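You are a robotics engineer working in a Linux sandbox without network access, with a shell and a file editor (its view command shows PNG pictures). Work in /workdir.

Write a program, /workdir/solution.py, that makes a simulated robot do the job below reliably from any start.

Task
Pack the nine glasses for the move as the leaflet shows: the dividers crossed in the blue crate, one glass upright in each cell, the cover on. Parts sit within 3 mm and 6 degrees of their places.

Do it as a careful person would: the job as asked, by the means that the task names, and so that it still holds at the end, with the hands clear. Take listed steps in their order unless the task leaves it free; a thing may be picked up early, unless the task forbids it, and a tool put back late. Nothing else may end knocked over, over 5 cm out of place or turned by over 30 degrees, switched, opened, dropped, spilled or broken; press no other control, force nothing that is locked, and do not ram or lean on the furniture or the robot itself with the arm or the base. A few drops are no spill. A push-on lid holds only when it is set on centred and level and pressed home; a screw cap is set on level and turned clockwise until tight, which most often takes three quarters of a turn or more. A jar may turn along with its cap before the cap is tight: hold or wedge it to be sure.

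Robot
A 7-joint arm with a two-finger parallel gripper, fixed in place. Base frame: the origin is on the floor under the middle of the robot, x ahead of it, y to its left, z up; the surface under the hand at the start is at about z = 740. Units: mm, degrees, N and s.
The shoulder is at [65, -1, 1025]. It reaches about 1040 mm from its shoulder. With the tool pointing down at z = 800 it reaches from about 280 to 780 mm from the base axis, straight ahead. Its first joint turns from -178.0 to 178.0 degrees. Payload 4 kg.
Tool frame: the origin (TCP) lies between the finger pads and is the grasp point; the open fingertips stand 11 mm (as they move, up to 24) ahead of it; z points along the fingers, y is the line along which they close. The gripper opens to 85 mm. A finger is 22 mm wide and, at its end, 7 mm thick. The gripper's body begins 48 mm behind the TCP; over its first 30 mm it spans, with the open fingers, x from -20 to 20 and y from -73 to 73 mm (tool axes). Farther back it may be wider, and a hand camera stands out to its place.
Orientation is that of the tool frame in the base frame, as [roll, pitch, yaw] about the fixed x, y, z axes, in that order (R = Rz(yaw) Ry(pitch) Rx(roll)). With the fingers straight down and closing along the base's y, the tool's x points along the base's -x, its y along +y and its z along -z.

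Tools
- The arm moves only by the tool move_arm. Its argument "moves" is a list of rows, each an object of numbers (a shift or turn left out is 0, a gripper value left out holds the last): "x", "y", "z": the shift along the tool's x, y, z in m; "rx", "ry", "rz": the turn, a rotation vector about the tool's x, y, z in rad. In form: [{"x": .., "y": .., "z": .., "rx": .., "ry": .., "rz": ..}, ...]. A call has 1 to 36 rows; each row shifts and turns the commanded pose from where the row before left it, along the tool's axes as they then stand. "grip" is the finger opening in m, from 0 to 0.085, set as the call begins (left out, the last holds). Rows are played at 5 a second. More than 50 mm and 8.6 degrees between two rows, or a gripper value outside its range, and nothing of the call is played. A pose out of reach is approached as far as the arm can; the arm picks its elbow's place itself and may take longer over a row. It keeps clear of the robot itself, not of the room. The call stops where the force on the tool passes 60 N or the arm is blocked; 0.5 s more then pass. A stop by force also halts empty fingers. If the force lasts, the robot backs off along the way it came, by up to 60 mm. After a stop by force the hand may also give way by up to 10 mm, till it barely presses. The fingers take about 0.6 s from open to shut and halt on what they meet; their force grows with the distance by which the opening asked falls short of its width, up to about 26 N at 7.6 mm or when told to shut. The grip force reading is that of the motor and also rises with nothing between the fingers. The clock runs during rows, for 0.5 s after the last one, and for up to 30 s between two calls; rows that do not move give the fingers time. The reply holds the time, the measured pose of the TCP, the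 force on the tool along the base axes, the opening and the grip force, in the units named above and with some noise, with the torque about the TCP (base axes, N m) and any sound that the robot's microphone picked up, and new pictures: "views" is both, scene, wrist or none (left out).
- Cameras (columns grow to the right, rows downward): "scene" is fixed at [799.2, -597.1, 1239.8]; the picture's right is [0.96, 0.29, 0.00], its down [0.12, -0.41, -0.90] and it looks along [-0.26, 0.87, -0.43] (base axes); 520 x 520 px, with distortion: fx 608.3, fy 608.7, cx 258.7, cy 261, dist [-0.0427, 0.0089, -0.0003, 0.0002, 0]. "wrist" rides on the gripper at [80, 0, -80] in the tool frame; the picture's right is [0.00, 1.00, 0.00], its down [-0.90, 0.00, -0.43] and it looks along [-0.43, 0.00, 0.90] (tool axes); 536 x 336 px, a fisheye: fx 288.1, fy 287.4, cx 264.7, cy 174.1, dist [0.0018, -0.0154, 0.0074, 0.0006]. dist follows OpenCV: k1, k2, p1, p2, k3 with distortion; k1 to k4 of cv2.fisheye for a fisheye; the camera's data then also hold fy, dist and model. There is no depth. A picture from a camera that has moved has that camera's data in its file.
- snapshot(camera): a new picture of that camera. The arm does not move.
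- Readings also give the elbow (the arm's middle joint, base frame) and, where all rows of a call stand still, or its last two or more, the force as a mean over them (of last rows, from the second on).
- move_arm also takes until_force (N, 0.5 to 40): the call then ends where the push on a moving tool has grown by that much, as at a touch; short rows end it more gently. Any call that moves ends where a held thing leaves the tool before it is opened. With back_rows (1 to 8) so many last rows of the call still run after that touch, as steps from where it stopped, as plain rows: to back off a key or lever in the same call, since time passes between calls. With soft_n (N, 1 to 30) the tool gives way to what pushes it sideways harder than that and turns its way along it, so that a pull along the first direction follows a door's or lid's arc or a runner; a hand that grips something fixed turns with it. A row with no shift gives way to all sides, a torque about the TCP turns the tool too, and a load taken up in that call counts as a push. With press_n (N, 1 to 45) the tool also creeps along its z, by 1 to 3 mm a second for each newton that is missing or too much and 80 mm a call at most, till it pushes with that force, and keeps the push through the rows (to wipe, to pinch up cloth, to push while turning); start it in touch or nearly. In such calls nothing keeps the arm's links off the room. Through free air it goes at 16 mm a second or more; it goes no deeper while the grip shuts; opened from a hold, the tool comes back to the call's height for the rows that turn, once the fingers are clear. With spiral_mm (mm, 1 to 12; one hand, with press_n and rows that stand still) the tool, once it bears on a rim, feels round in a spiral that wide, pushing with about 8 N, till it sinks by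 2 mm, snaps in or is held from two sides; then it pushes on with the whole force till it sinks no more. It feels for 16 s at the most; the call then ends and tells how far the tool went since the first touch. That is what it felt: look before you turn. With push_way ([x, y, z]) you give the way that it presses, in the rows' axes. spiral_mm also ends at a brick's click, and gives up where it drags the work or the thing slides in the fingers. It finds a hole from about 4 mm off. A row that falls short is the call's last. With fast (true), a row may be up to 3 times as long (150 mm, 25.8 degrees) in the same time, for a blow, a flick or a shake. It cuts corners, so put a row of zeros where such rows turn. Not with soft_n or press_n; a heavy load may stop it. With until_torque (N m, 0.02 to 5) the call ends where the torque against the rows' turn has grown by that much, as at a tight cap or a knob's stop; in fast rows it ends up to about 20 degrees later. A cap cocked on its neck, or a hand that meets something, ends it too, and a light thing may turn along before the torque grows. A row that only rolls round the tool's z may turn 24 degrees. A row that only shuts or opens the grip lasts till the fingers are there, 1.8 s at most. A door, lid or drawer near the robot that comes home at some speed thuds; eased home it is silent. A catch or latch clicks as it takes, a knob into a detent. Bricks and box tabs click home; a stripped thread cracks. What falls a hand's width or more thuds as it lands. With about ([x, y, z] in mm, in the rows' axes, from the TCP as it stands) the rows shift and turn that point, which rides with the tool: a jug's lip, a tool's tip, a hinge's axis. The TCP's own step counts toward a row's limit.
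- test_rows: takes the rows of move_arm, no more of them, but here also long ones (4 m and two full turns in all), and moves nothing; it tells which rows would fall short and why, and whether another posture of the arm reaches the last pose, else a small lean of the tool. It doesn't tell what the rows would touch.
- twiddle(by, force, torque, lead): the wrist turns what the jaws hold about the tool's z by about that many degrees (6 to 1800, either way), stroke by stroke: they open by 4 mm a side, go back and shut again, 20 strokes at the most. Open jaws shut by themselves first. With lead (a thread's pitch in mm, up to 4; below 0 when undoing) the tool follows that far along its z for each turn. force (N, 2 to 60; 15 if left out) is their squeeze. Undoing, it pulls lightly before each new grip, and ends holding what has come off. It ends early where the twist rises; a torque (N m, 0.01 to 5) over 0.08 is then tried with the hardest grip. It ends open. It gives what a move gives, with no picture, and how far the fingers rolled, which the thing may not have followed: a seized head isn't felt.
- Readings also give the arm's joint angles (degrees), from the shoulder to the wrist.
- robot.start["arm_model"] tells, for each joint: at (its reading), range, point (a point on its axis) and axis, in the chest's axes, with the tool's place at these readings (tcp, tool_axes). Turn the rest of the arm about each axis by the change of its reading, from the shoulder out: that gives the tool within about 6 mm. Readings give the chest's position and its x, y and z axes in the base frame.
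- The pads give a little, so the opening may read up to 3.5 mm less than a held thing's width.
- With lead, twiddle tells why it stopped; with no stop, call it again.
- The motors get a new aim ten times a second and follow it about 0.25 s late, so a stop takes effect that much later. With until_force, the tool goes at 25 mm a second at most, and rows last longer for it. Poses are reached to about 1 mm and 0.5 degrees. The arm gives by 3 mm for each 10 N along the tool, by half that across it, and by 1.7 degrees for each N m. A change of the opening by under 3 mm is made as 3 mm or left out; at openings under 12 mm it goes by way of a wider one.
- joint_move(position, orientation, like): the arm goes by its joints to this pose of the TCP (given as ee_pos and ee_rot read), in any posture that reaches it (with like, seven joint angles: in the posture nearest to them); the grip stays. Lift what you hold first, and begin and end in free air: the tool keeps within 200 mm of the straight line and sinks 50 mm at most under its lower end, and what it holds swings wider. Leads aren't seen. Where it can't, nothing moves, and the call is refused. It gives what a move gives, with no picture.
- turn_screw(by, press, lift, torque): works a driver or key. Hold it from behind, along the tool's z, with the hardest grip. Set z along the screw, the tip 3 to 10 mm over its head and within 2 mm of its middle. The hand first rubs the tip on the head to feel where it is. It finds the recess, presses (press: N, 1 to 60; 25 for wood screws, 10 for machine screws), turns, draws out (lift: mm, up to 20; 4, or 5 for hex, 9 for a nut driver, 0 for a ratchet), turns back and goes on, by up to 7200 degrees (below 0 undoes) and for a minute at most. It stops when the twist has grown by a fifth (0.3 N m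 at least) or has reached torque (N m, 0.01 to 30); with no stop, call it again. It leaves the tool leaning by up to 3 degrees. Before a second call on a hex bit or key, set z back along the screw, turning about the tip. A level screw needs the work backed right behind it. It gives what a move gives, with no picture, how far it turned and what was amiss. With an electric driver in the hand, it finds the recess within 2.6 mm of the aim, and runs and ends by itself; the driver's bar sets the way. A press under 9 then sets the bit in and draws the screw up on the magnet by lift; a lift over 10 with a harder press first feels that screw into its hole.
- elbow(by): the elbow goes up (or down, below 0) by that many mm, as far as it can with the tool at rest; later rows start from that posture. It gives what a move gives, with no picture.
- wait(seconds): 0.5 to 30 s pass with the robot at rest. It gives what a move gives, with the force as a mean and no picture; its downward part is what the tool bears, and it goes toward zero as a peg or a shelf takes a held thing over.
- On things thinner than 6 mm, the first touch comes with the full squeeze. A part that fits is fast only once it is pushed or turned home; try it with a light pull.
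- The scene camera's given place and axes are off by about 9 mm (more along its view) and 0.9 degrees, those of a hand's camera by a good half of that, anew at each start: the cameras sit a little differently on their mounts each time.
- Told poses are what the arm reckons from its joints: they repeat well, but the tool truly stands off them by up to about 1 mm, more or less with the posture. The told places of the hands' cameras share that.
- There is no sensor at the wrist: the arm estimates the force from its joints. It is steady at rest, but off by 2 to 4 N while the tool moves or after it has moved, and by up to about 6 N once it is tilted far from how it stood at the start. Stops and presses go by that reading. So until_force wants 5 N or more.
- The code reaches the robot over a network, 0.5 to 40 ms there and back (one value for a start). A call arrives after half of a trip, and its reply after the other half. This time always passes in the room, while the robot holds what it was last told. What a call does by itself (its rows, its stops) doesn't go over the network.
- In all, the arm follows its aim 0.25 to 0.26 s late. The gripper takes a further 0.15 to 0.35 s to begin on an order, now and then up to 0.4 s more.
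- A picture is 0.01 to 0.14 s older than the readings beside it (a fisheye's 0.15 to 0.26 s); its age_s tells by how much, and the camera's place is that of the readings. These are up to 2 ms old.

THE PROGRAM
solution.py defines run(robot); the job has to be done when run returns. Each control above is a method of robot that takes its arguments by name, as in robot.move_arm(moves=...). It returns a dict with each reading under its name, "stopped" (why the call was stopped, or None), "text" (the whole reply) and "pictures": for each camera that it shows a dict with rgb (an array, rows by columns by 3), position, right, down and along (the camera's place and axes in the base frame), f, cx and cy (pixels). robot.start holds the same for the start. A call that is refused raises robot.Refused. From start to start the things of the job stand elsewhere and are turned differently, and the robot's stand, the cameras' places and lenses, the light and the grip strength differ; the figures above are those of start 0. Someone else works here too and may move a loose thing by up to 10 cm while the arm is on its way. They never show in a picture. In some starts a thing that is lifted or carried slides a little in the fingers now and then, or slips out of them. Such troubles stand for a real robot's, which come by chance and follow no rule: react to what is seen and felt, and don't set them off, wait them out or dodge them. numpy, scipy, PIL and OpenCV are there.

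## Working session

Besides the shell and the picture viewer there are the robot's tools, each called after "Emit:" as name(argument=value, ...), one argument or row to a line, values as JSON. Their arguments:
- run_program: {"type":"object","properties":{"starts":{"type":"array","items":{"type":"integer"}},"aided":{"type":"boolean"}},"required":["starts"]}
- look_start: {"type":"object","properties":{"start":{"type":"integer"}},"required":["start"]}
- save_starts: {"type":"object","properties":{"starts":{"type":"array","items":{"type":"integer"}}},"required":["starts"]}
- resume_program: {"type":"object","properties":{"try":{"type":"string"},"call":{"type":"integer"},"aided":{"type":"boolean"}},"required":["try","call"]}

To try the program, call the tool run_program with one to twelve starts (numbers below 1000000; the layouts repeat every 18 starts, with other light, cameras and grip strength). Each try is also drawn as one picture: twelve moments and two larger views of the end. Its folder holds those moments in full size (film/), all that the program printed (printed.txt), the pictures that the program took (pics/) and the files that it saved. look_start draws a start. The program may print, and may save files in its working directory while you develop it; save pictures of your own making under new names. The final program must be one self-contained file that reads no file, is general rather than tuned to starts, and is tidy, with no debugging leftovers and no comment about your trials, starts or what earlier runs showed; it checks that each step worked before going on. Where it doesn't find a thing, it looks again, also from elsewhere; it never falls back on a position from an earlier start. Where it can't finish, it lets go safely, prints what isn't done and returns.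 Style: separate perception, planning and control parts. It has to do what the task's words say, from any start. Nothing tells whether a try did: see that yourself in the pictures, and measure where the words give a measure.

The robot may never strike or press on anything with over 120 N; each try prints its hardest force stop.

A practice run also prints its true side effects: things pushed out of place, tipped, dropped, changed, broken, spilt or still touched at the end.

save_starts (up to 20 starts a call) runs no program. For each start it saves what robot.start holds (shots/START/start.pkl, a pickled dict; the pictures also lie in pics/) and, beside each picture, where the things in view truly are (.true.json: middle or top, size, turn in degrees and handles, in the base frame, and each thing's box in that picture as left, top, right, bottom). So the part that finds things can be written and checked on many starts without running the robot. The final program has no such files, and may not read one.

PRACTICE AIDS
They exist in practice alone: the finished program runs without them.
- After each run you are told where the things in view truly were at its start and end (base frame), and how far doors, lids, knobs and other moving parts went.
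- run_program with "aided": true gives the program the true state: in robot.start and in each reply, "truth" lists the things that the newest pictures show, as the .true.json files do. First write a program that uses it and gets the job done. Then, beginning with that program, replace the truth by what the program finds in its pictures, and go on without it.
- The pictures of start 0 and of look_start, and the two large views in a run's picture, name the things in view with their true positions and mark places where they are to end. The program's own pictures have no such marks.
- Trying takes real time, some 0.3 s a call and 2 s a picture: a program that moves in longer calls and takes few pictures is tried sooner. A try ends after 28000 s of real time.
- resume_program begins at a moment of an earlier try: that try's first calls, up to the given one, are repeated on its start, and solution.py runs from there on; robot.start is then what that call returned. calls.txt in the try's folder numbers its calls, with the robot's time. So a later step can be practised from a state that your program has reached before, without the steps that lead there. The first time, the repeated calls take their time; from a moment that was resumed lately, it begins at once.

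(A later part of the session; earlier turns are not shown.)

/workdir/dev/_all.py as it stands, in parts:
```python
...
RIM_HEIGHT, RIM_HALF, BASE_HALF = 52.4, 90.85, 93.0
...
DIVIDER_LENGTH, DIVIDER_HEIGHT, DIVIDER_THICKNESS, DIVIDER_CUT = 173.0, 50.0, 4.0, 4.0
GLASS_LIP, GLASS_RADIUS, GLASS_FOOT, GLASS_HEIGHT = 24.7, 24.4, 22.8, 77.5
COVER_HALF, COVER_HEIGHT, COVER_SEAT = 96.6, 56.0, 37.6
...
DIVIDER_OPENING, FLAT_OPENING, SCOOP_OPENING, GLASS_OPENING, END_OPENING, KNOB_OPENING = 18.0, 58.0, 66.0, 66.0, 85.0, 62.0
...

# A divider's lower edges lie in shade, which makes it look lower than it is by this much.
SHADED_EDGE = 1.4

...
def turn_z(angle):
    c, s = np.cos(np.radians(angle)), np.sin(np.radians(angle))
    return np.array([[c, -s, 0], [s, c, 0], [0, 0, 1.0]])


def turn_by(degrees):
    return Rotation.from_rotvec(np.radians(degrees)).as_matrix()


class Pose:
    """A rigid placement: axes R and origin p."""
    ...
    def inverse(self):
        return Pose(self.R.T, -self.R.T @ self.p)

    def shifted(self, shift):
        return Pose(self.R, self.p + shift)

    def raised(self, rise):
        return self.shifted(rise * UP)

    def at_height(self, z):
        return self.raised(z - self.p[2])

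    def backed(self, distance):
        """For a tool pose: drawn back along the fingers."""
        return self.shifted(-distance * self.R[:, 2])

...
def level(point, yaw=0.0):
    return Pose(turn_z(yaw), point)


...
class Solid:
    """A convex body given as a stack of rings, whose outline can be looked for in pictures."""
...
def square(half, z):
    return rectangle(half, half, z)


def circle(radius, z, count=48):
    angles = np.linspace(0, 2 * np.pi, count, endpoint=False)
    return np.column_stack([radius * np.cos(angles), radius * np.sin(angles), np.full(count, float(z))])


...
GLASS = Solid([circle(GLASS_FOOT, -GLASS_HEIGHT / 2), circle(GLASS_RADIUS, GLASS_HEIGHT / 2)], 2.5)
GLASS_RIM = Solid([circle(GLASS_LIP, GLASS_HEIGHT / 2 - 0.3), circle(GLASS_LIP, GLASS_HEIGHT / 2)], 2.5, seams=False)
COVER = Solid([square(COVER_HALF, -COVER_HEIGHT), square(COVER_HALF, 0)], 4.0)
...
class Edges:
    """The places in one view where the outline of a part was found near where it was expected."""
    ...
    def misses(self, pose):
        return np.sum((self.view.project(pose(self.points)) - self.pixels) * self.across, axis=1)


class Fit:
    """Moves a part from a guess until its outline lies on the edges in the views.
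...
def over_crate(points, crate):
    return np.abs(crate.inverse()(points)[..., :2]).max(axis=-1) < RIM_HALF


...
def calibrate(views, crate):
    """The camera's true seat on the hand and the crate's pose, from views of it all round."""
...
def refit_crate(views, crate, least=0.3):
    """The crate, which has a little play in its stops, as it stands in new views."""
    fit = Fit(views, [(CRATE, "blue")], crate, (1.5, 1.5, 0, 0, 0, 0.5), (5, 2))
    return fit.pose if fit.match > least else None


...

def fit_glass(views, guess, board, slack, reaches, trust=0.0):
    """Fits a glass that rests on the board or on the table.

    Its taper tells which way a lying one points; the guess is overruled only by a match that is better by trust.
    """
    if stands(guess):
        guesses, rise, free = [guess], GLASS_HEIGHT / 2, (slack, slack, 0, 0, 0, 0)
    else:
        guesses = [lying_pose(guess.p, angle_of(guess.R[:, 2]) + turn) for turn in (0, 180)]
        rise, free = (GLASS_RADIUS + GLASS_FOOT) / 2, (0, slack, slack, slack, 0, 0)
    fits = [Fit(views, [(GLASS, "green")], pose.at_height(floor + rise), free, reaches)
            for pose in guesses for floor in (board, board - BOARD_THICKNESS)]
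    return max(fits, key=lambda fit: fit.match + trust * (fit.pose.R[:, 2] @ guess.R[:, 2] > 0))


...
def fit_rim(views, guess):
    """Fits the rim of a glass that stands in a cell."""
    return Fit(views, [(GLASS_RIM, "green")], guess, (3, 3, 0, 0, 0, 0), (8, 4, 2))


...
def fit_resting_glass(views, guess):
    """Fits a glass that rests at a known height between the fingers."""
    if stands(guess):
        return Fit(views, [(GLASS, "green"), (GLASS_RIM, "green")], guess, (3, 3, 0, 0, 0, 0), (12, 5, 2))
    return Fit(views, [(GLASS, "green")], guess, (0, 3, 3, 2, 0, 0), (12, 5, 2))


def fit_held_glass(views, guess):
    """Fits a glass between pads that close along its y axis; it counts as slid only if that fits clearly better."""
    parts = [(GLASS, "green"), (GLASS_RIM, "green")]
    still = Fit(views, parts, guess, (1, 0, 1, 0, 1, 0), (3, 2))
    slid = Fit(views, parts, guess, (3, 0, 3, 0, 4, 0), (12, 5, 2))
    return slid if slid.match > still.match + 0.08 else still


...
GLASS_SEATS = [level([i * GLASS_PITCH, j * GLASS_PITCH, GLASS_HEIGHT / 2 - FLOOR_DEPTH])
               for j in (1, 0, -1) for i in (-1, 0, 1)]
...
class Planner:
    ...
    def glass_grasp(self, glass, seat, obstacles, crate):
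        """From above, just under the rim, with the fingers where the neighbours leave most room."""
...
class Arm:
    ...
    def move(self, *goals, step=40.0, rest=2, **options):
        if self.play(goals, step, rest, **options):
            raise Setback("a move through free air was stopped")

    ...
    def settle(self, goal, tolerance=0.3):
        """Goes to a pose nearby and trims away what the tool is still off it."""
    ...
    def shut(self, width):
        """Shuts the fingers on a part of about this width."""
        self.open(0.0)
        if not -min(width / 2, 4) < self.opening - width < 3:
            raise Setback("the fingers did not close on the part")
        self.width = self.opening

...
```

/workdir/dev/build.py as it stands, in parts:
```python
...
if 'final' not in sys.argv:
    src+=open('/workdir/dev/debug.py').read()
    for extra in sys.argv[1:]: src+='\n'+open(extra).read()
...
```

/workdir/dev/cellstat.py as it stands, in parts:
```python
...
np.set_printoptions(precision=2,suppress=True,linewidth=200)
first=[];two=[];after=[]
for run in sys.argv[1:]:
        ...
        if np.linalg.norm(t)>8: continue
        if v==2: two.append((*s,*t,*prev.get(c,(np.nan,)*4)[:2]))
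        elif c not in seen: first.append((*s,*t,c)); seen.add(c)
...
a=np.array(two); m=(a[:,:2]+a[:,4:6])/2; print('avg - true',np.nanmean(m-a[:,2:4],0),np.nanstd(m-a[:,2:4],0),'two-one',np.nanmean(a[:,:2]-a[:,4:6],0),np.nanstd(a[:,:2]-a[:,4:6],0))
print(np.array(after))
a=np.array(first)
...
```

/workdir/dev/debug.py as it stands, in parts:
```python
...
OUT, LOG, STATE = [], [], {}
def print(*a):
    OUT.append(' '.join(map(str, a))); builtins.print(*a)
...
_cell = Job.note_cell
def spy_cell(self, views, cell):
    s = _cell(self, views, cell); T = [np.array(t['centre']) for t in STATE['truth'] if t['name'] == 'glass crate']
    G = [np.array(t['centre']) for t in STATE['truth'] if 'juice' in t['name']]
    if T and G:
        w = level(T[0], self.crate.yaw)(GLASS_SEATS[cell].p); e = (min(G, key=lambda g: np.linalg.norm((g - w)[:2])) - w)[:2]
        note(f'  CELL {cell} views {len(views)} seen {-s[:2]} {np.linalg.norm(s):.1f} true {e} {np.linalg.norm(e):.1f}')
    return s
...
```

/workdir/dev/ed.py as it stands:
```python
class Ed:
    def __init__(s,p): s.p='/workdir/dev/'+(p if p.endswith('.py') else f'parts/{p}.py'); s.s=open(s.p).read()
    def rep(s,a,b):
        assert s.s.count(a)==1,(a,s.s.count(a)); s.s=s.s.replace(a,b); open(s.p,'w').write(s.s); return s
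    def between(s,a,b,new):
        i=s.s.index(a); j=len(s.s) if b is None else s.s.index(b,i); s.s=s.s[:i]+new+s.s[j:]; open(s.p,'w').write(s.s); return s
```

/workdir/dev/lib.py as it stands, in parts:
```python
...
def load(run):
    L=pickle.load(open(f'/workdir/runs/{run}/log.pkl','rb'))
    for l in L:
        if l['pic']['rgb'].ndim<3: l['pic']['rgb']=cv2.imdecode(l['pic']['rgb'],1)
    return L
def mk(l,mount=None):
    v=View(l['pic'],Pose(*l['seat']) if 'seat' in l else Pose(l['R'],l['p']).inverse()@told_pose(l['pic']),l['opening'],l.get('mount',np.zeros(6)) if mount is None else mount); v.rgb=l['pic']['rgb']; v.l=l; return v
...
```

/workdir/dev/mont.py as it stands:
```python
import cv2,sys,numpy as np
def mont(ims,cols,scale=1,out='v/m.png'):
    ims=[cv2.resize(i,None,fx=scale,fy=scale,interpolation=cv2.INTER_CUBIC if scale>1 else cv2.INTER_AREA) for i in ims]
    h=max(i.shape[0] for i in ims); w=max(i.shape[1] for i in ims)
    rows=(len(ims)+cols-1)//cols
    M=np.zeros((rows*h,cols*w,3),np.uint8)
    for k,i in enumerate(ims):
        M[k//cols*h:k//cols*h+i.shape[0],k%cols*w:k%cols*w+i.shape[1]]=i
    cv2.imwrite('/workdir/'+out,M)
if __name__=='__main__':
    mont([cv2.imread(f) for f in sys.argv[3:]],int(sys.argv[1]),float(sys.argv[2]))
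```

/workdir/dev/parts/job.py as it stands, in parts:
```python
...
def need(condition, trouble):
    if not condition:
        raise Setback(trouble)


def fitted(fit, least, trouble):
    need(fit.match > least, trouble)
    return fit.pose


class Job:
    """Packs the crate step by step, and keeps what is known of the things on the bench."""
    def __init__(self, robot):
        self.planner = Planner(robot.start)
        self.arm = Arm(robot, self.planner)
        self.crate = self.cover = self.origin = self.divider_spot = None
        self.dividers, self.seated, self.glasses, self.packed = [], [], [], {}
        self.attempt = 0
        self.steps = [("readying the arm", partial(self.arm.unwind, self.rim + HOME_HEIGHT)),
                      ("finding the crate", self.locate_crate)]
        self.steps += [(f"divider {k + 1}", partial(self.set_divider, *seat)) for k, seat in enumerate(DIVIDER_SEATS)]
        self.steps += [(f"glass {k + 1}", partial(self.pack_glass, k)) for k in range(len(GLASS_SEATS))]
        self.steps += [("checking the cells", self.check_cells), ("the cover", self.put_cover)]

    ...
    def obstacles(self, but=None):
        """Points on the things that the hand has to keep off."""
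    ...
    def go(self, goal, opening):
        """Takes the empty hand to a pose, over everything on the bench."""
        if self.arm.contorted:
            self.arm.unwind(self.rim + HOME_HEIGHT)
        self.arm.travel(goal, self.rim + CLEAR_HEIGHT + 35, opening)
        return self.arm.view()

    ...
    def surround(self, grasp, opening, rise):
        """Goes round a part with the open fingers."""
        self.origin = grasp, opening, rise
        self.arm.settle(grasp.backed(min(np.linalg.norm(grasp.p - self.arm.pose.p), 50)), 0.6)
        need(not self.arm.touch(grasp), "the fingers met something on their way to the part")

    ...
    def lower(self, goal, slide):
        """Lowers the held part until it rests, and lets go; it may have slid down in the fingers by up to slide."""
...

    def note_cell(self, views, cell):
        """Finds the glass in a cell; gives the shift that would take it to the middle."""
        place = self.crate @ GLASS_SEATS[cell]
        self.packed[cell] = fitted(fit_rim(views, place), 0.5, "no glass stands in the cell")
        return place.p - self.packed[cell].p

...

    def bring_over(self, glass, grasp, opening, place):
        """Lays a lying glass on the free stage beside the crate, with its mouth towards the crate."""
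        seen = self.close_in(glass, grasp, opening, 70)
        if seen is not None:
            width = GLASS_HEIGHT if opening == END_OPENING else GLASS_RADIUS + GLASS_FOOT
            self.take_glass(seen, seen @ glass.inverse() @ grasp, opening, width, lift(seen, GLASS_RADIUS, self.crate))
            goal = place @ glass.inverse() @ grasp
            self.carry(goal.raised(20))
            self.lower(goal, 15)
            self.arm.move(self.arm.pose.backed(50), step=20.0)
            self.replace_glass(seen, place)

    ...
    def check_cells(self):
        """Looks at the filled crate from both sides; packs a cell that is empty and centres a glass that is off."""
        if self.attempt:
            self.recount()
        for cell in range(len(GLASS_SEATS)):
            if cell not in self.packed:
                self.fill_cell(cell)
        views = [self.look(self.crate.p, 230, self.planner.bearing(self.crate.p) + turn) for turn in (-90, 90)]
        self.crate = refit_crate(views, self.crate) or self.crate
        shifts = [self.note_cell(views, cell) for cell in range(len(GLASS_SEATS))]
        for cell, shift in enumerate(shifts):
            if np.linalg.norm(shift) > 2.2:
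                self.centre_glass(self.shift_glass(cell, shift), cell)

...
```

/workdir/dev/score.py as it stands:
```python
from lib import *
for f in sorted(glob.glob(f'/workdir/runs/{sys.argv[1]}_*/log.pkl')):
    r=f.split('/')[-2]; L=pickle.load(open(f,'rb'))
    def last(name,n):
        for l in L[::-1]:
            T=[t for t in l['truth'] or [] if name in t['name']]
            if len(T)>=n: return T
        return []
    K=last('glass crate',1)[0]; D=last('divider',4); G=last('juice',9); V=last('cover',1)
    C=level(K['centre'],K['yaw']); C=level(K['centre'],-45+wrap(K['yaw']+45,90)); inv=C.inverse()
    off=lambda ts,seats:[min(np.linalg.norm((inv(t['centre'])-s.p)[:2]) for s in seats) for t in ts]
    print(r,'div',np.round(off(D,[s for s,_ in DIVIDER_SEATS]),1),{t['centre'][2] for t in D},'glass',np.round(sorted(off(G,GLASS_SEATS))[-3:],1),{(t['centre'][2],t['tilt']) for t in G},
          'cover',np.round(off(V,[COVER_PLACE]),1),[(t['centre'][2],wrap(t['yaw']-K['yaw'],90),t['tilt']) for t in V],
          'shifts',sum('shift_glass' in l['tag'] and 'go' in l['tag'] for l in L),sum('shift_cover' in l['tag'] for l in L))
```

```bash
cd /workdir/dev; cp -r parts parts_025; cat > bias3.py <<'E'
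from lib import *
import lib
from multiprocessing import Pool
OPT=[(0,24.7,24.4,22.8),(1.4,24.7,24.4,22.8),(1.4,24.9,24.6,23.0),(1.4,25,24.8,23.0),(1.4,24.9,24.9,23.2),(1.8,24.9,24.7,23.0)]
RIMS=[Solid([circle(r,GLASS_HEIGHT/2-.3),circle(r,GLASS_HEIGHT/2)],2.5,seams=False) for d,r,t,f in OPT]
BODY=[Solid([circle(f, -GLASS_HEIGHT / 2), circle(t, GLASS_HEIGHT / 2)], 2.5) for d,r,t,f in OPT]
def job(run):
    L=load(run); out=[]
    for i,l in enumerate(L):
        t=l['tag']
        if not (t.endswith('insert_glass') or t.endswith('insert_glass/align') or t.endswith('insert_glass/hold_glass') or t.endswith('insert_glass/take_glass') or t.endswith('insert_glass/close_in/go') or t.endswith('check_cells/look/go')): continue
        K=[x for x in l['truth'] if x['name']=='glass crate']; G=[np.array(x['centre']) for x in l['truth'] if 'juice' in x['name']]
        v=mk(l); H=turn_z(-v.tool.heading); cam=v.camera
        if t.endswith('_glass') and not t.endswith('insert_glass') or 'close_in' in t:
            g=min(G,key=lambda g:np.linalg.norm(g-v.tool.p)); z=l['crate'][1][2]-RIM_HEIGHT+GLASS_HEIGHT/2-(12 if g[2]<785 else 0)
            held=[]
            for o,R in enumerate(RIMS):
                lib.GLASS_RIM=R; lib.GLASS=BODY[o]; v.camera=cam.raised(OPT[o][0])
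                if 'close_in' in t: f=fit_glass([v],level(g),l['crate'][1][2]-RIM_HEIGHT,6,(12,5,2))
                else: f=fit_resting_glass([v],level(g,v.tool.heading).at_height(z))
                held.append(v.tool.inverse()@f.pose); out.append((5 if 'close_in' in t else 3 if 'hold' in t else 4,o,*(H@(f.pose.p-g))[:2],f.match))
            continue
        if not K: continue
        K=np.array(K[0]['centre']); crate=Pose(*l['crate']); c=refit_crate([v],crate)
        if c is None: continue
        for o,R in enumerate(RIMS):
          lib.GLASS_RIM=R; lib.GLASS=BODY[o]; v.camera=cam.raised(OPT[o][0])
          if t.endswith('align'):
            g=min(G,key=lambda g:np.linalg.norm(g-v.tool.p))
            f=fit_held_glass([v],v.tool@held[o]); out.append((0,o,*(H@(f.pose.p-g-c.p+K))[:2],f.match))
          else:
            for g in G:
                if over_crate(g,c) and g[2]<800 and (t.endswith('go') or np.linalg.norm((g-v.tool.p)[:2])<20):
                    seat=min(GLASS_SEATS,key=lambda s:np.linalg.norm(c(s.p)-g)); f=fit_rim([v],c@seat)
                    out.append((1+t.endswith('go'),o,*(H@(f.pose.p-g-c.p+K))[:2],f.match))
    return out
if __name__=='__main__':
    runs=[f.split('/')[-2] for r in ('012','022') for f in sorted(glob.glob(f'/workdir/runs/{r}_*/log.pkl'))]
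    with Pool(2) as p: R=p.map(job,runs)
    a=np.array(sum(R,[]))
    for k in range(6):
      for o in range(len(OPT)):
        b=a[(a[:,0]==k)&(a[:,1]==o)]; b=b[np.abs(b[:,2:4]).max(1)<5]; print(k,OPT[o],len(b),'rel',b[:,2:4].mean(0),b[:,2:4].std(0),'match',b[:,4].mean().round(3),np.sort(b[:,4])[:4])
E
time python bias3.py
```

```text
0 (0, 24.7, 24.4, 22.8) 100 rel [ 0.9  -0.03] [0.52 0.47] match 0.599 [0.42 0.49 0.49 0.49]
0 (1.4, 24.7, 24.4, 22.8) 100 rel [ 0.68 -0.03] [0.74 0.46] match 0.601 [0.44 0.47 0.47 0.47]
0 (1.4, 24.9, 24.6, 23.0) 99 rel [ 0.28 -0.02] [0.48 0.47] match 0.6 [0.46 0.46 0.46 0.47]
0 (1.4, 25, 24.8, 23.0) 100 rel [ 0.08 -0.03] [0.48 0.47] match 0.61 [0.43 0.46 0.47 0.48]
0 (1.4, 24.9, 24.9, 23.2) 100 rel [-0.15 -0.02] [0.46 0.47] match 0.624 [0.43 0.48 0.48 0.48]
0 (1.8, 24.9, 24.7, 23.0) 100 rel [ 0.15 -0.02] [0.48 0.47] match 0.612 [0.47 0.47 0.48 0.48]
1 (0, 24.7, 24.4, 22.8) 89 rel [0.66 0.03] [0.45 0.39] match 0.908 [0.8  0.82 0.82 0.83]
1 (1.4, 24.7, 24.4, 22.8) 89 rel [0.01 0.  ] [0.44 0.39] match 0.853 [0.74 0.75 0.77 0.79]
1 (1.4, 24.9, 24.6, 23.0) 89 rel [-0.03  0.02] [0.45 0.4 ] match 0.907 [0.8  0.82 0.83 0.83]
1 (1.4, 25, 24.8, 23.0) 89 rel [-0.05  0.03] [0.45 0.4 ] match 0.906 [0.81 0.82 0.83 0.84]
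1 (1.4, 24.9, 24.9, 23.2) 89 rel [-0.03  0.02] [0.45 0.4 ] match 0.907 [0.8  0.82 0.83 0.83]
1 (1.8, 24.9, 24.7, 23.0) 89 rel [-0.21  0.02] [0.44 0.4 ] match 0.897 [0.78 0.82 0.83 0.83]
2 (0, 24.7, 24.4, 22.8) 162 rel [ 0.08 -0.09] [0.71 0.65] match 0.903 [0.81 0.82 0.82 0.82]
2 (1.4, 24.7, 24.4, 22.8) 162 rel [ 0.09 -0.08] [0.58 0.44] match 0.836 [0.73 0.74 0.75 0.75]
2 (1.4, 24.9, 24.6, 23.0) 162 rel [ 0.07 -0.09] [0.55 0.42] match 0.91 [0.81 0.82 0.83 0.83]
2 (1.4, 25, 24.8, 23.0) 162 rel [ 0.06 -0.09] [0.55 0.42] match 0.929 [0.83 0.84 0.84 0.84]
2 (1.4, 24.9, 24.9, 23.2) 162 rel [ 0.07 -0.09] [0.55 0.42] match 0.91 [0.81 0.82 0.83 0.83]
2 (1.8, 24.9, 24.7, 23.0) 162 rel [ 0.07 -0.09] [0.55 0.39] match 0.896 [0.8  0.81 0.82 0.82]
3 (0, 24.7, 24.4, 22.8) 90 rel [ 1.43 -0.02] [0.61 0.81] match 0.536 [0.27 0.31 0.31 0.33]
3 (1.4, 24.7, 24.4, 22.8) 90 rel [ 0.49 -0.02] [0.67 0.84] match 0.472 [0.17 0.22 0.27 0.27]
3 (1.4, 24.9, 24.6, 23.0) 90 rel [ 0.29 -0.01] [0.64 0.82] match 0.544 [0.27 0.27 0.3  0.31]
3 (1.4, 25, 24.8, 23.0) 90 rel [ 0.27 -0.01] [0.63 0.82] match 0.548 [0.28 0.29 0.3  0.32]
3 (1.4, 24.9, 24.9, 23.2) 90 rel [ 0.12 -0.01] [0.63 0.8 ] match 0.551 [0.28 0.28 0.3  0.34]
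3 (1.8, 24.9, 24.7, 23.0) 90 rel [ 0.05 -0.01] [0.65 0.83] match 0.488 [0.22 0.22 0.28 0.29]
4 (0, 24.7, 24.4, 22.8) 91 rel [ 1.66 -0.01] [0.72 0.84] match 0.56 [0.21 0.34 0.38 0.38]
4 (1.4, 24.7, 24.4, 22.8) 91 rel [ 0.71 -0.04] [0.74 0.82] match 0.615 [0.17 0.35 0.37 0.39]
4 (1.4, 24.9, 24.6, 23.0) 91 rel [ 0.54 -0.03] [0.73 0.83] match 0.667 [0.31 0.43 0.43 0.46]
4 (1.4, 25, 24.8, 23.0) 91 rel [ 0.51 -0.02] [0.73 0.84] match 0.648 [0.37 0.39 0.45 0.46]
4 (1.4, 24.9, 24.9, 23.2) 91 rel [ 0.36 -0.02] [0.72 0.84] match 0.664 [0.34 0.39 0.47 0.47]
4 (1.8, 24.9, 24.7, 23.0) 91 rel [ 0.27 -0.04] [0.74 0.83] match 0.646 [0.22 0.38 0.4  0.44]
5 (0, 24.7, 24.4, 22.8) 94 rel [1.17 0.12] [0.71 0.8 ] match 0.868 [0.71 0.75 0.77 0.78]
5 (1.4, 24.7, 24.4, 22.8) 94 rel [0.81 0.15] [0.72 0.8 ] match 0.749 [0.52 0.6  0.64 0.65]
5 (1.4, 24.9, 24.6, 23.0) 94 rel [0.49 0.12] [0.71 0.8 ] match 0.839 [0.68 0.7  0.72 0.76]
5 (1.4, 25, 24.8, 23.0) 94 rel [0.44 0.09] [0.7 0.8] match 0.88 [0.72 0.75 0.78 0.8 ]
5 (1.4, 24.9, 24.9, 23.2) 94 rel [0.3  0.09] [0.69 0.8 ] match 0.903 [0.73 0.78 0.8  0.81]
5 (1.8, 24.9, 24.7, 23.0) 94 rel [0.34 0.11] [0.71 0.8 ] match 0.833 [0.68 0.72 0.72 0.75]
real	1m14.584s
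user	2m24.091s
sys	0m1.075s
```

```bash
cd /workdir/dev; cat > cal2.py <<'E'
from lib import *
import lib
from multiprocessing import Pool
OPT=[(90.85,93,99.75,20.7,52.4),(91.1,93.25,100,20.7,52.5),(91.3,93.45,100.25,20.8,52.7),(91.3,93,100,21,53.5),(91.5,93.6,100.45,20.85,52.8)]
def crate_model(r,b,l,d,h): return Solid([square(b,-h),square(l,-d-6),square(l,-d),square(r,0)],4.0,seams=False)
MODELS=[crate_model(*o) for o in OPT]
def job(run):
    L=load(run); V=[mk(l,np.zeros(6)) for l in L if l['tag'].startswith('locate_crate') and l['pic']['model']=='fisheye'][:9]
    crate=Pose(*L[20]['crate']); out=[]
    for M in MODELS:
        lib.CRATE=M; m,c,ma=calibrate(V,crate); E=[Edges(v,M,'blue',c,2) for v in V]; r=np.concatenate([e.misses(c) for e in E])
        out.append((c.p[2],np.median(ma),np.median(np.abs(r)),*(turn_by([0,0,0])@(m-L[20]['mount']))))
    return out
if __name__=='__main__':
    runs=[f.split('/')[-2] for r in ('012','022') for f in sorted(glob.glob(f'/workdir/runs/{r}_*/log.pkl')) if 'start56' not in f]
    with Pool(2) as p: R=np.array(p.map(job,runs))
    np.set_printoptions(precision=3)
    for o,m,s in zip(OPT,R.mean(0),R.std(0)): print(o,m,s[0])
E
time python cal2.py
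```

```text
multiprocessing.pool.RemoteTraceback: 
"""
Traceback (most recent call last):
  File "/workdir/dev/cal2.py", line 12, in job
    out.append((c.p[2],np.median(ma),np.median(np.abs(r)),*(turn_by([0,0,0])@(m-L[20]['mount']))))
                                                            ~~~~~~~~~~~~~~~~^^~~~~~~~~~~~~~~~~~
ValueError: matmul: Input operand 1 has a mismatch in its core dimension 0, with gufunc signature (n?,k),(k,m?)->(n?,m?) (size 6 is different from 3)
"""

The above exception was the direct cause of the following exception:

Traceback (most recent call last):
  File "/workdir/dev/cal2.py", line 16, in <module>
    with Pool(2) as p: R=np.array(p.map(job,runs))
                                  ~~~~~^^^^^^^^^^
ValueError: matmul: Input operand 1 has a mismatch in its core dimension 0, with gufunc signature (n?,k),(k,m?)->(n?,m?) (size 6 is different from 3)

real	0m7.773s
user	0m14.258s
sys	0m0.449s
```

```bash
cd /workdir/dev; sed -i 's/turn_by(\[0,0,0\])@(m-L\[20\]\[.mount.\])/m-L[20]["mount"]/' cal2.py; time python cal2.py
```

```text
(90.85, 93, 99.75, 20.7, 52.4) [804.225   0.999   0.174   0.      0.003  -0.005   0.     -0.      0.   ] 0.5550127167148889
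(91.1, 93.25, 100, 20.7, 52.5) [804.192   0.996   0.174  -0.088  -0.052  -0.503  -0.012   0.025  -0.005] 0.5568539948845448
(91.3, 93.45, 100.25, 20.8, 52.7) [804.22    0.994   0.184  -0.169  -0.095  -0.988  -0.021   0.046  -0.014] 0.5591824770383179
(91.3, 93, 100, 21, 53.5) [803.834   0.999   0.179  -0.08   -0.006  -0.365  -0.002   0.023   0.021] 0.6044947135794629
(91.5, 93.6, 100.45, 20.85, 52.8) [804.19    0.99    0.199  -0.245  -0.112  -1.386  -0.025   0.064  -0.021] 0.5689386121469464
real	1m53.305s
user	3m43.873s
sys	0m0.789s
```

```bash
cd /workdir/dev; python - <<'E'
from ed import Ed
e=Ed('consts')
e.rep("GLASS_LIP, GLASS_RADIUS, GLASS_FOOT, GLASS_HEIGHT = 24.7, 24.4, 22.8, 77.5","GLASS_RADIUS, GLASS_FOOT, GLASS_HEIGHT = 24.9, 23.2, 77.5")
e.rep("""# A divider's lower edges lie in shade, which makes it look lower than it is by this much.
SHADED_EDGE = 1.4""","""# With the hand's camera calibrated on the crate, a part looks this much lower than the hand finds it.
LOOKS_LOWER = 1.4""")
e=Ed('dividers'); e.rep("SHADED_EDGE","LOOKS_LOWER")
e=Ed('shapes')
e.rep("GLASS_RIM = Solid([circle(GLASS_LIP, GLASS_HEIGHT / 2 - 0.3), circle(GLASS_LIP, GLASS_HEIGHT / 2)], 2.5, seams=False)",
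"GLASS_RIM = Solid([circle(GLASS_RADIUS, GLASS_HEIGHT / 2 - depth) for depth in (0.3, 0)], 2.5, seams=False)")
e=Ed('glasses')
e.rep('''def fit_glass(views, guess, board''','''def fit_green(views, solids, guess, slack, reaches):
    fit = Fit(views, [(solid, "green") for solid in solids], guess.raised(-LOOKS_LOWER), slack, reaches)
    fit.pose = fit.pose.raised(LOOKS_LOWER)
    return fit


def fit_glass(views, guess, board''')
e.rep('Fit(views, [(GLASS, "green")], pose.at_height','fit_green(views, [GLASS], pose.at_height')
e.rep('Fit(views, [(GLASS_RIM, "green")], guess','fit_green(views, [GLASS_RIM], guess')
e.rep('Fit(views, [(GLASS, "green"), (GLASS_RIM, "green")], guess','fit_green(views, [GLASS, GLASS_RIM], guess')
e.rep('Fit(views, [(GLASS, "green")], guess','fit_green(views, [GLASS], guess')
e.rep('''    parts = [(GLASS, "green"), (GLASS_RIM, "green")]
    still = Fit(views, parts, guess''','''    still = fit_green(views, [GLASS, GLASS_RIM], guess''')
e.rep('slid = Fit(views, parts, guess','slid = fit_green(views, [GLASS, GLASS_RIM], guess')
e=Ed('job')
e.between("    def note_cell(self, views, cell):","    def bring_over(",'''    def note_cell(self, views, cell, least=0.5):
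        """Finds the glass in a cell; gives the shift that would take it to the middle."""
        place = self.crate @ GLASS_SEATS[cell]
        self.packed[cell] = fitted(fit_rim(views, place), least, "no glass stands in the cell")
        return place.p - self.packed[cell].p

    def centre_glass(self, view, cell):
        """Checks a glass in its cell, and sets it nearer to the middle if it is off."""
        for tolerance in (1.6, 1.6, 2.0, np.inf):
            self.crate = refit_crate([view], self.crate) or self.crate
            if np.linalg.norm(self.note_cell([view], cell)) < tolerance:
                return
            view = self.shift_glass(cell)

    def shift_glass(self, cell):
        """Lifts a glass off the floor of its cell and sets it down in the middle; gives a view of it there."""
        glass = self.packed[cell]
        grasp = self.planner.glass_grasp(glass, GLASS_SEATS[cell], self.obstacles(but=glass), self.crate)
        need(grasp is not None, "there is no room to take the glass again")
        self.crate = refit_crate([self.go(grasp.backed(75), GLASS_OPENING)], self.crate) or self.crate
        self.surround(grasp, GLASS_OPENING, 10)
        self.arm.shut(2 * GLASS_RADIUS)
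        goal = self.arm.pose.shifted(self.note_cell([self.arm.view()], cell, 0.15))
        self.arm.move(self.arm.pose.raised(5), step=10.0)
        self.arm.settle(goal.raised(5))
        self.lower(goal, 15)
        self.arm.move(self.arm.pose.backed(75), rest=3)
        return self.arm.view()

''')
e.rep("self.centre_glass(self.shift_glass(cell, shift), cell)","self.centre_glass(self.shift_glass(cell), cell)")
e=Ed('debug.py')
e.rep("def spy_cell(self, views, cell):\n    s = _cell(self, views, cell)","def spy_cell(self, views, cell, *a):\n    s = _cell(self, views, cell, *a)")
e.rep("CELL {cell} views {len(views)} seen","CELL {cell} views {len(views) * (not a)} seen")
E
sed -n '/def note_cell/,/def bring_over/p' parts/job.py | tail -5; grep -n "GLASS_LIP\|SHADED" parts/*.py inj*.py
cat > inj8.py <<'E'
_cg = Job.centre_glass
def forced(self, view, cell):
    self.crate = refit_crate([view], self.crate) or self.crate
    self.note_cell([view], cell)
    if cell in (0, 3, 4, 7, 8) and not STATE.get(('f', cell)):
        STATE['f', cell] = 1; view = self.shift_glass(cell)
    _cg(self, view, cell)
Job.centre_glass = forced
E
python build.py inj8.py
```

```text
        self.lower(goal, 15)
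        self.arm.move(self.arm.pose.backed(75), rest=3)
        return self.arm.view()

    def bring_over(self, glass, grasp, opening, place):
1703 lines
```

Emit:
run_program(
  starts=[56,62,77,84],
  aided=true,
)

```text
start 56: the program ran to its end; ended at 913 s after 618 calls; force stops 0; side effects: none; picture: runs/026_start56/film.png
truly, at the start (base frame, mm): card divider middle [610.0, 104.0, 777.0], turned 45.0 degrees; card divider middle [632.0, 82.0, 777.0], turned 45.0 degrees; card divider middle [654.0, 60.0, 777.0], turned 45.0 degrees; card divider middle [676.0, 38.0, 777.0], turned 45.0 degrees; juice glass middle [191.0, 361.0, 791.0], turned -45.0 degrees; juice glass middle [243.0, 405.0, 791.0], turned -32.0 degrees; juice glass middle [254.0, 613.0, 764.0], turned -137.0 degrees; juice glass middle [248.0, 288.0, 791.0], turned 132.0 degrees; juice glass middle [310.0, 361.0, 791.0], turned -45.0 degrees; juice glass middle [369.0, 420.0, 791.0], turned -45.0 degrees; juice glass middle [217.0, 574.0, 764.0], turned 37.0 degrees; juice glass middle [122.0, 491.0, 764.0], turned 40.0 degrees; juice glass middle [428.0, 361.0, 791.0], turned -45.0 degrees; crate cover middle [718.0, -117.0, 794.0], turned -147.0 degrees; glass crate middle [509.0, 205.0, 779.0], turned -45.0 degrees; black work board middle [534.0, 180.0, 754.0], turned -45.0 degrees
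truly, at the end (base frame, mm): crate cover middle [508.0, 205.0, 828.0], turned -135.0 degrees; glass crate middle [509.0, 205.0, 779.0], turned -45.0 degrees; black work board middle [534.0, 180.0, 754.0], turned -45.0 degrees; leaflet middle [737.0, 463.0, 873.0], turned -50.0 degrees
glass 7: the glass has moved
The crate is packed.
elbow [-324. -532.  250.] time 913.3 j7 140.3 pics 132

start 62: the program ran to its end; ended at 811 s after 545 calls; force stops 0; side effects: none; picture: runs/026_start62/film.png
truly, at the start (base frame, mm): card divider middle [610.0, 104.0, 777.0], turned 45.0 degrees; card divider middle [632.0, 82.0, 777.0], turned 45.0 degrees; card divider middle [654.0, 60.0, 777.0], turned 45.0 degrees; card divider middle [676.0, 38.0, 777.0], turned 45.0 degrees; juice glass middle [127.0, 371.0, 791.0], turned 126.0 degrees; juice glass middle [250.0, 420.0, 791.0], turned -45.0 degrees; juice glass middle [315.0, 563.0, 791.0], turned 35.0 degrees; juice glass middle [239.0, 283.0, 791.0], turned -117.0 degrees; juice glass middle [317.0, 372.0, 791.0], turned 56.0 degrees; juice glass middle [369.0, 420.0, 791.0], turned -45.0 degrees; juice glass middle [192.0, 564.0, 764.0], turned 45.0 degrees; juice glass middle [391.0, 301.0, 791.0], turned 43.0 degrees; juice glass middle [436.0, 42.0, 791.0], turned 3.0 degrees; crate cover middle [762.0, -145.0, 794.0], turned -9.0 degrees; glass crate middle [509.0, 205.0, 779.0], turned -45.0 degrees; black work board middle [534.0, 180.0, 754.0], turned -45.0 degrees
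truly, at the end (base frame, mm): crate cover middle [509.0, 205.0, 828.0], turned 45.0 degrees; glass crate middle [509.0, 205.0, 779.0], turned -45.0 degrees; black work board middle [534.0, 180.0, 754.0], turned -45.0 degrees; leaflet middle [760.0, 406.0, 873.0], turned -42.0 degrees
divider 1: the divider's slots point the wrong way
divider 2: the divider's slots point the wrong way
divider 2: the divider's slots point the wrong way
divider 2: the divider's slots point the wrong way
The crate is packed.
elbow [-356. -532.  339.] time 810.9 j7 121.0 pics 134

start 77: the program ran to its end; ended at 683 s after 480 calls; force stops 0; side effects: none; picture: runs/026_start77/film.png
truly, at the start (base frame, mm): card divider middle [504.0, 210.0, 777.0], turned 45.0 degrees; card divider middle [526.0, 188.0, 777.0], turned 45.0 degrees; card divider middle [548.0, 166.0, 777.0], turned 45.0 degrees; card divider middle [570.0, 144.0, 777.0], turned 45.0 degrees; juice glass middle [62.0, 464.0, 791.0], turned 146.0 degrees; juice glass middle [122.0, 548.0, 791.0], turned -128.0 degrees; juice glass middle [204.0, 586.0, 791.0], turned -45.0 degrees; juice glass middle [134.0, 382.0, 791.0], turned -55.0 degrees; juice glass middle [195.0, 448.0, 791.0], turned -81.0 degrees; juice glass middle [263.0, 526.0, 791.0], turned -45.0 degrees; juice glass middle [215.0, 262.0, 791.0], turned 92.0 degrees; juice glass middle [281.0, 199.0, 791.0], turned -134.0 degrees; juice glass middle [322.0, 467.0, 791.0], turned -45.0 degrees; crate cover middle [684.0, 36.0, 794.0], turned 73.0 degrees
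truly, at the end (base frame, mm): crate cover middle [404.0, 312.0, 828.0], turned 135.0 degrees; glass crate middle [403.0, 311.0, 779.0], turned -45.0 degrees; black work board middle [428.0, 286.0, 754.0], turned -45.0 degrees; leaflet middle [605.0, 586.0, 873.0], turned -44.0 degrees
The crate is packed.
elbow [-172. -543.  459.] time 683.4 j7 138.1 pics 103

start 84: the program ran to its end; ended at 754 s after 511 calls; force stops 0; side effects: none; picture: runs/026_start84/film.png
truly, at the start (base frame, mm): card divider middle [646.0, 69.0, 777.0], turned 45.0 degrees; card divider middle [667.0, 47.0, 777.0], turned 45.0 degrees; card divider middle [689.0, 25.0, 777.0], turned 45.0 degrees; card divider middle [711.0, 3.0, 777.0], turned 45.0 degrees; juice glass middle [226.0, 325.0, 791.0], turned -45.0 degrees; juice glass middle [298.0, 357.0, 791.0], turned 134.0 degrees; juice glass middle [345.0, 444.0, 791.0], turned -45.0 degrees; juice glass middle [286.0, 266.0, 791.0], turned -45.0 degrees; juice glass middle [366.0, 311.0, 791.0], turned 91.0 degrees; juice glass middle [404.0, 385.0, 791.0], turned -45.0 degrees; juice glass middle [496.0, 15.0, 791.0], turned -140.0 degrees; juice glass middle [352.0, 161.0, 791.0], turned -137.0 degrees; juice glass middle [157.0, 462.0, 764.0], turned -168.0 degrees; crate cover middle [873.0, -108.0, 794.0], turned 48.0 degrees; glass crate middle [544.0, 170.0, 779.0], turned -45.0 degrees; black work board middle [569.0, 145.0, 754.0], turned -45.0 degrees
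truly, at the end (base frame, mm): crate cover middle [545.0, 170.0, 828.0], turned 135.0 degrees; glass crate middle [545.0, 170.0, 779.0], turned -45.0 degrees; black work board middle [569.0, 145.0, 754.0], turned -45.0 degrees; leaflet middle [768.0, 414.0, 873.0], turned -46.0 degrees
divider 1: the part slipped out of the fingers
The crate is packed.
elbow [-390. -545.  349.] time 753.9 j7 123.7 pics 113
```

```bash
cd /workdir/dev; python score.py 026; sed -i 's/        if v==2: two/        if v==0: close.append((*s,*t)); continue\n        if v==2: two/; s/^first=\[\];/close=[];first=[];/; s/(.after.,after)):/("after",after),("close",close)):/; s/^print(np.array(after))//; s/^for c in range(9).*//' cellstat.py; python cellstat.py 026; grep -v "CELL\|call .* t=" ../runs/026_start62/out.txt | head -70 | cut -c1-200; grep "no glass stands" ../runs/026_*/out.txt | awk '{print $3}' | sort | head -30 | xargs
```

```text
026_start56 div [1.1 0.2 0.9 1.1] {782.0} glass [1.1 1.1 1.1] {(796.0, 0)} cover [1.] [(828.0, 0.0, 0)] shifts 6 0
026_start62 div [0.2 0.2 0.2 1.1] {782.0} glass [1.3 1.5 1.5] {(796.0, 0)} cover [0.] [(828.0, 0.0, 0)] shifts 5 0
026_start77 div [0.2 0.2 1.1 0.9] {782.0} glass [1.4 1.5 2.1] {(796.0, 0)} cover [1.4] [(828.0, 0.0, 0)] shifts 6 0
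026_start84 div [0.2 1.1 1.4 0.2] {782.0} glass [1.1 1.1 1.1] {(796.0, 0)} cover [0.] [(828.0, 0.0, 0)] shifts 5 0
first 36 true mean [0.05 0.27] sd [1.04 0.63] seen sd [0.89 0.53] seen-true mean [ 0.21 -0.13] sd [0.39 0.32] top [1.28 1.35 1.42 1.56 2.01 2.01 2.28 2.9 ]
two 36 true mean [-0.08  0.25] sd [0.7  0.71] seen sd [0.65 0.55] seen-true mean [-0.03 -0.03] sd [0.4  0.43] top [1.2  1.2  1.28 1.36 1.41 1.49 1.56 2.  ]
after 38 true mean [-0.07  0.25] sd [0.9 0.8] seen sd [0.74 0.56] seen-true mean [ 0.22 -0.13] sd [0.36 0.43] top [1.41 1.41 1.49 1.56 2.1  2.2  2.28 2.9 ]
close 22 true mean [0.1 0.3] sd [1.22 1.08] seen sd [1.16 0.85] seen-true mean [ 0.4  -0.14] sd [0.38 0.58] top [1.49 1.49 1.5  1.91 2.   2.01 2.15 4.56]
avg - true [ 0.05 -0.09] [0.38 0.42] two-one [-0.16  0.12] [0.17 0.18]
    UNWIND None -> [-2.1, 14.9, 0.9, 97.1, 0.0, 68.0, 0.2] [459.5, -19.4, 1004.4]
    call 1 SLOW 7.8 rows 0
    #0 call 2 locate_crate/search_crate 
    #1 call 4 locate_crate/search_crate/look/go 
    #2 call 6 locate_crate/look/go 
    #3 call 8 locate_crate/look/go 
    #4 call 10 locate_crate/look/go 
    #5 call 12 locate_crate/look/go 
    #6 call 14 locate_crate/look/go 
    #7 call 16 locate_crate/look/go 
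    #8 call 18 locate_crate/look_down/look/go 
    #9 call 20 locate_crate/look_down/look/go 
    call 21 SLOW 3.5 rows 5
    #10 call 22 locate_crate/look_down/look/go 
    #11 call 24 locate_crate/look_down/look/go 
    #12 call 26 locate_crate/look_down/look/go 
    #13 call 28 locate_crate/look_down/look/go 
    #14 call 30 locate_crate/look_down/look/go 
    #15 call 32 locate_crate/look_down/look/go 
    #16 call 34 locate_crate/look_down/look/go 
    crate [509.9 204.7 804.7] -44.86 mount [ 4.2  0.3  3.5 -0.1  0.6  0.6] cover [424.4 -69.6   5.6] dividers [(204, False), (235, False), (143, True), (174, True)]
    glasses 9 [(64, -167, 'up'), (-388, -152, 'up'), (-479, 30, 135), (-252, 54, 'up'), (-391, 117, 'up'), (-247, -135, 'up'), (-152, -16, 'up'), (-336, -30, 'up'), (-255, -17, 'up')]
    call 35 SLOW 13.3 rows 20
    #17 call 36 set_divider/fetch_divider/advance_divider/grip_divider/approach_divider/go 
      fit 0.87 [the divider has moved] in crate [143.1  -0.1 -27.4] up [0. 0.] - truth [ 1.3 -0.3  0.3] tilt 0
divider 1: the divider's slots point the wrong way
    #18 call 38 set_divider/check_crate/look_down/look/go 
    #19 call 40 set_divider/divider_in/look/go 
    #20 call 42 set_divider/divider_in/look/go 
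      top 0.00 [0. 0. 0.] 0.0
    #21 call 44 set_divider/search_divider/look_down/look/go 
    #22 call 46 set_divider/search_divider/look_down/look/go 
    #23 call 48 set_divider/search_divider/look_down/look/go 
    call 49 SLOW 6.6 rows 8
    #24 call 50 set_divider/fetch_divider/advance_divider/grip_divider/approach_divider/go 
      fit 0.85 [the divider has moved] in crate [141.8  -0.1 -27.5] up [0.  0.5] - truth [1.1 0.2 0.2] tilt 0
    #25 call 58 set_divider/align 
      fit 0.88 [the part does not sit ] in crate [ 0.9 29.  37.7] up [0.  0.1] - truth [ 0.9 -1.4  0.3] tilt 0
    #26 call 67 set_divider/divider_in/look/go 
    #27 call 69 set_divider/divider_in/look/go 
      top 0.63 [-0.   0.7 -0.1] 0.4
    #28 call 71 set_divider/fetch_divider/advance_divider/grip_divider/approach_divider/go 
      fit 0.87 [the divider has moved] in crate [173.8   0.4 -27.4] up [0. 0.] - truth [1.1 0.1 0.3] tilt 0
divider 2: the divider's slots point the wrong way
    #29 call 73 set_divider/check_crate/look_down/look/go 
    #30 call 75 set_divider/divider_in/look/go 
    #31 call 77 set_divider/divider_in/look/go 
      top 0.00 [0. 0. 0.] 0.0
    #32 call 79 set_divider/search_divider/look_down/look/go 
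    #33 call 81 set_divider/search_divider/look_down/look/go JOINTS [-26.2, 30.0, -33.7, 94.7, -1.6, 41.3, 45.2] model [27.  44.9 66. ]
    #34 call 83 set_divider/search_divider/look_down/look/go JOINTS [-34.8, 37.6, -33.2, 81.5, -1.0, 50.8, 55.4] model [26.9 54.5 74.4]
    call 84 SLOW 6.7 rows 8
    #35 call 85 set_divider/fetch_divider/advance_divider/grip_divider/approach_divider/go 
      fit 0.88 [the divider has moved] in crate [172.9  -1.  -27.7] up [0.1 0.6] - truth [0.8 0.1 0. ] tilt 0
divider 2: the divider's slots point the wrong way
    #36 call 87 set_divider/check_crate/look_down/look/go 
    #37 call 89 set_divider/divider_in/look/go 
    #38 call 91 set_divider/divider_in/look/go 
      top 0.00 [0. 0. 0.] 0.0
    #39 call 93 set_divider/search_divider/look_down/look/go 
    #40 call 95 set_divider/search_divider/look_down/look/go JOINTS [-29.1, 31.7, -34.6, 92.2, -0.4, 43.0, 46.6] model [26.8 46.8 67.8]
    #41 call 97 set_divider/search_divider/look_down/look/go JOINTS [-37.4, 40.6, -35.5, 77.1, 1.4, 53.8, 56.5] model [26.8 57.6 76.2]
    call 98 SLOW 6.8 rows 9
    #42 call 99 set_divider/fetch_divider/advance_divider/grip_divider/approach_divider/go 
      fit 0.87 [the divider has moved] in crate [173.9  -0.1 -27.4] up [-0.1  0.6] - truth [1.  0.3 0.3] tilt 0
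divider 2: the divider's slots point the wrong way
    #43 call 101 set_divider/check_crate/look_down/look/go 
    #44 call 103 set_divider/divider_in/look/go 
    #45 call 105 set_divider/divider_in/look/go 
      top 0.00 [0. 0. 0.] 0.0
0.52 0.55 0.56 0.58 0.59 0.59 0.60 0.61 0.62 0.63 0.64 0.64 0.65 0.65 0.68 0.68 0.69 0.71 0.74 0.80 0.81 0.81 0.81 0.81 0.81 0.83 0.84 0.84 0.84 0.85
```

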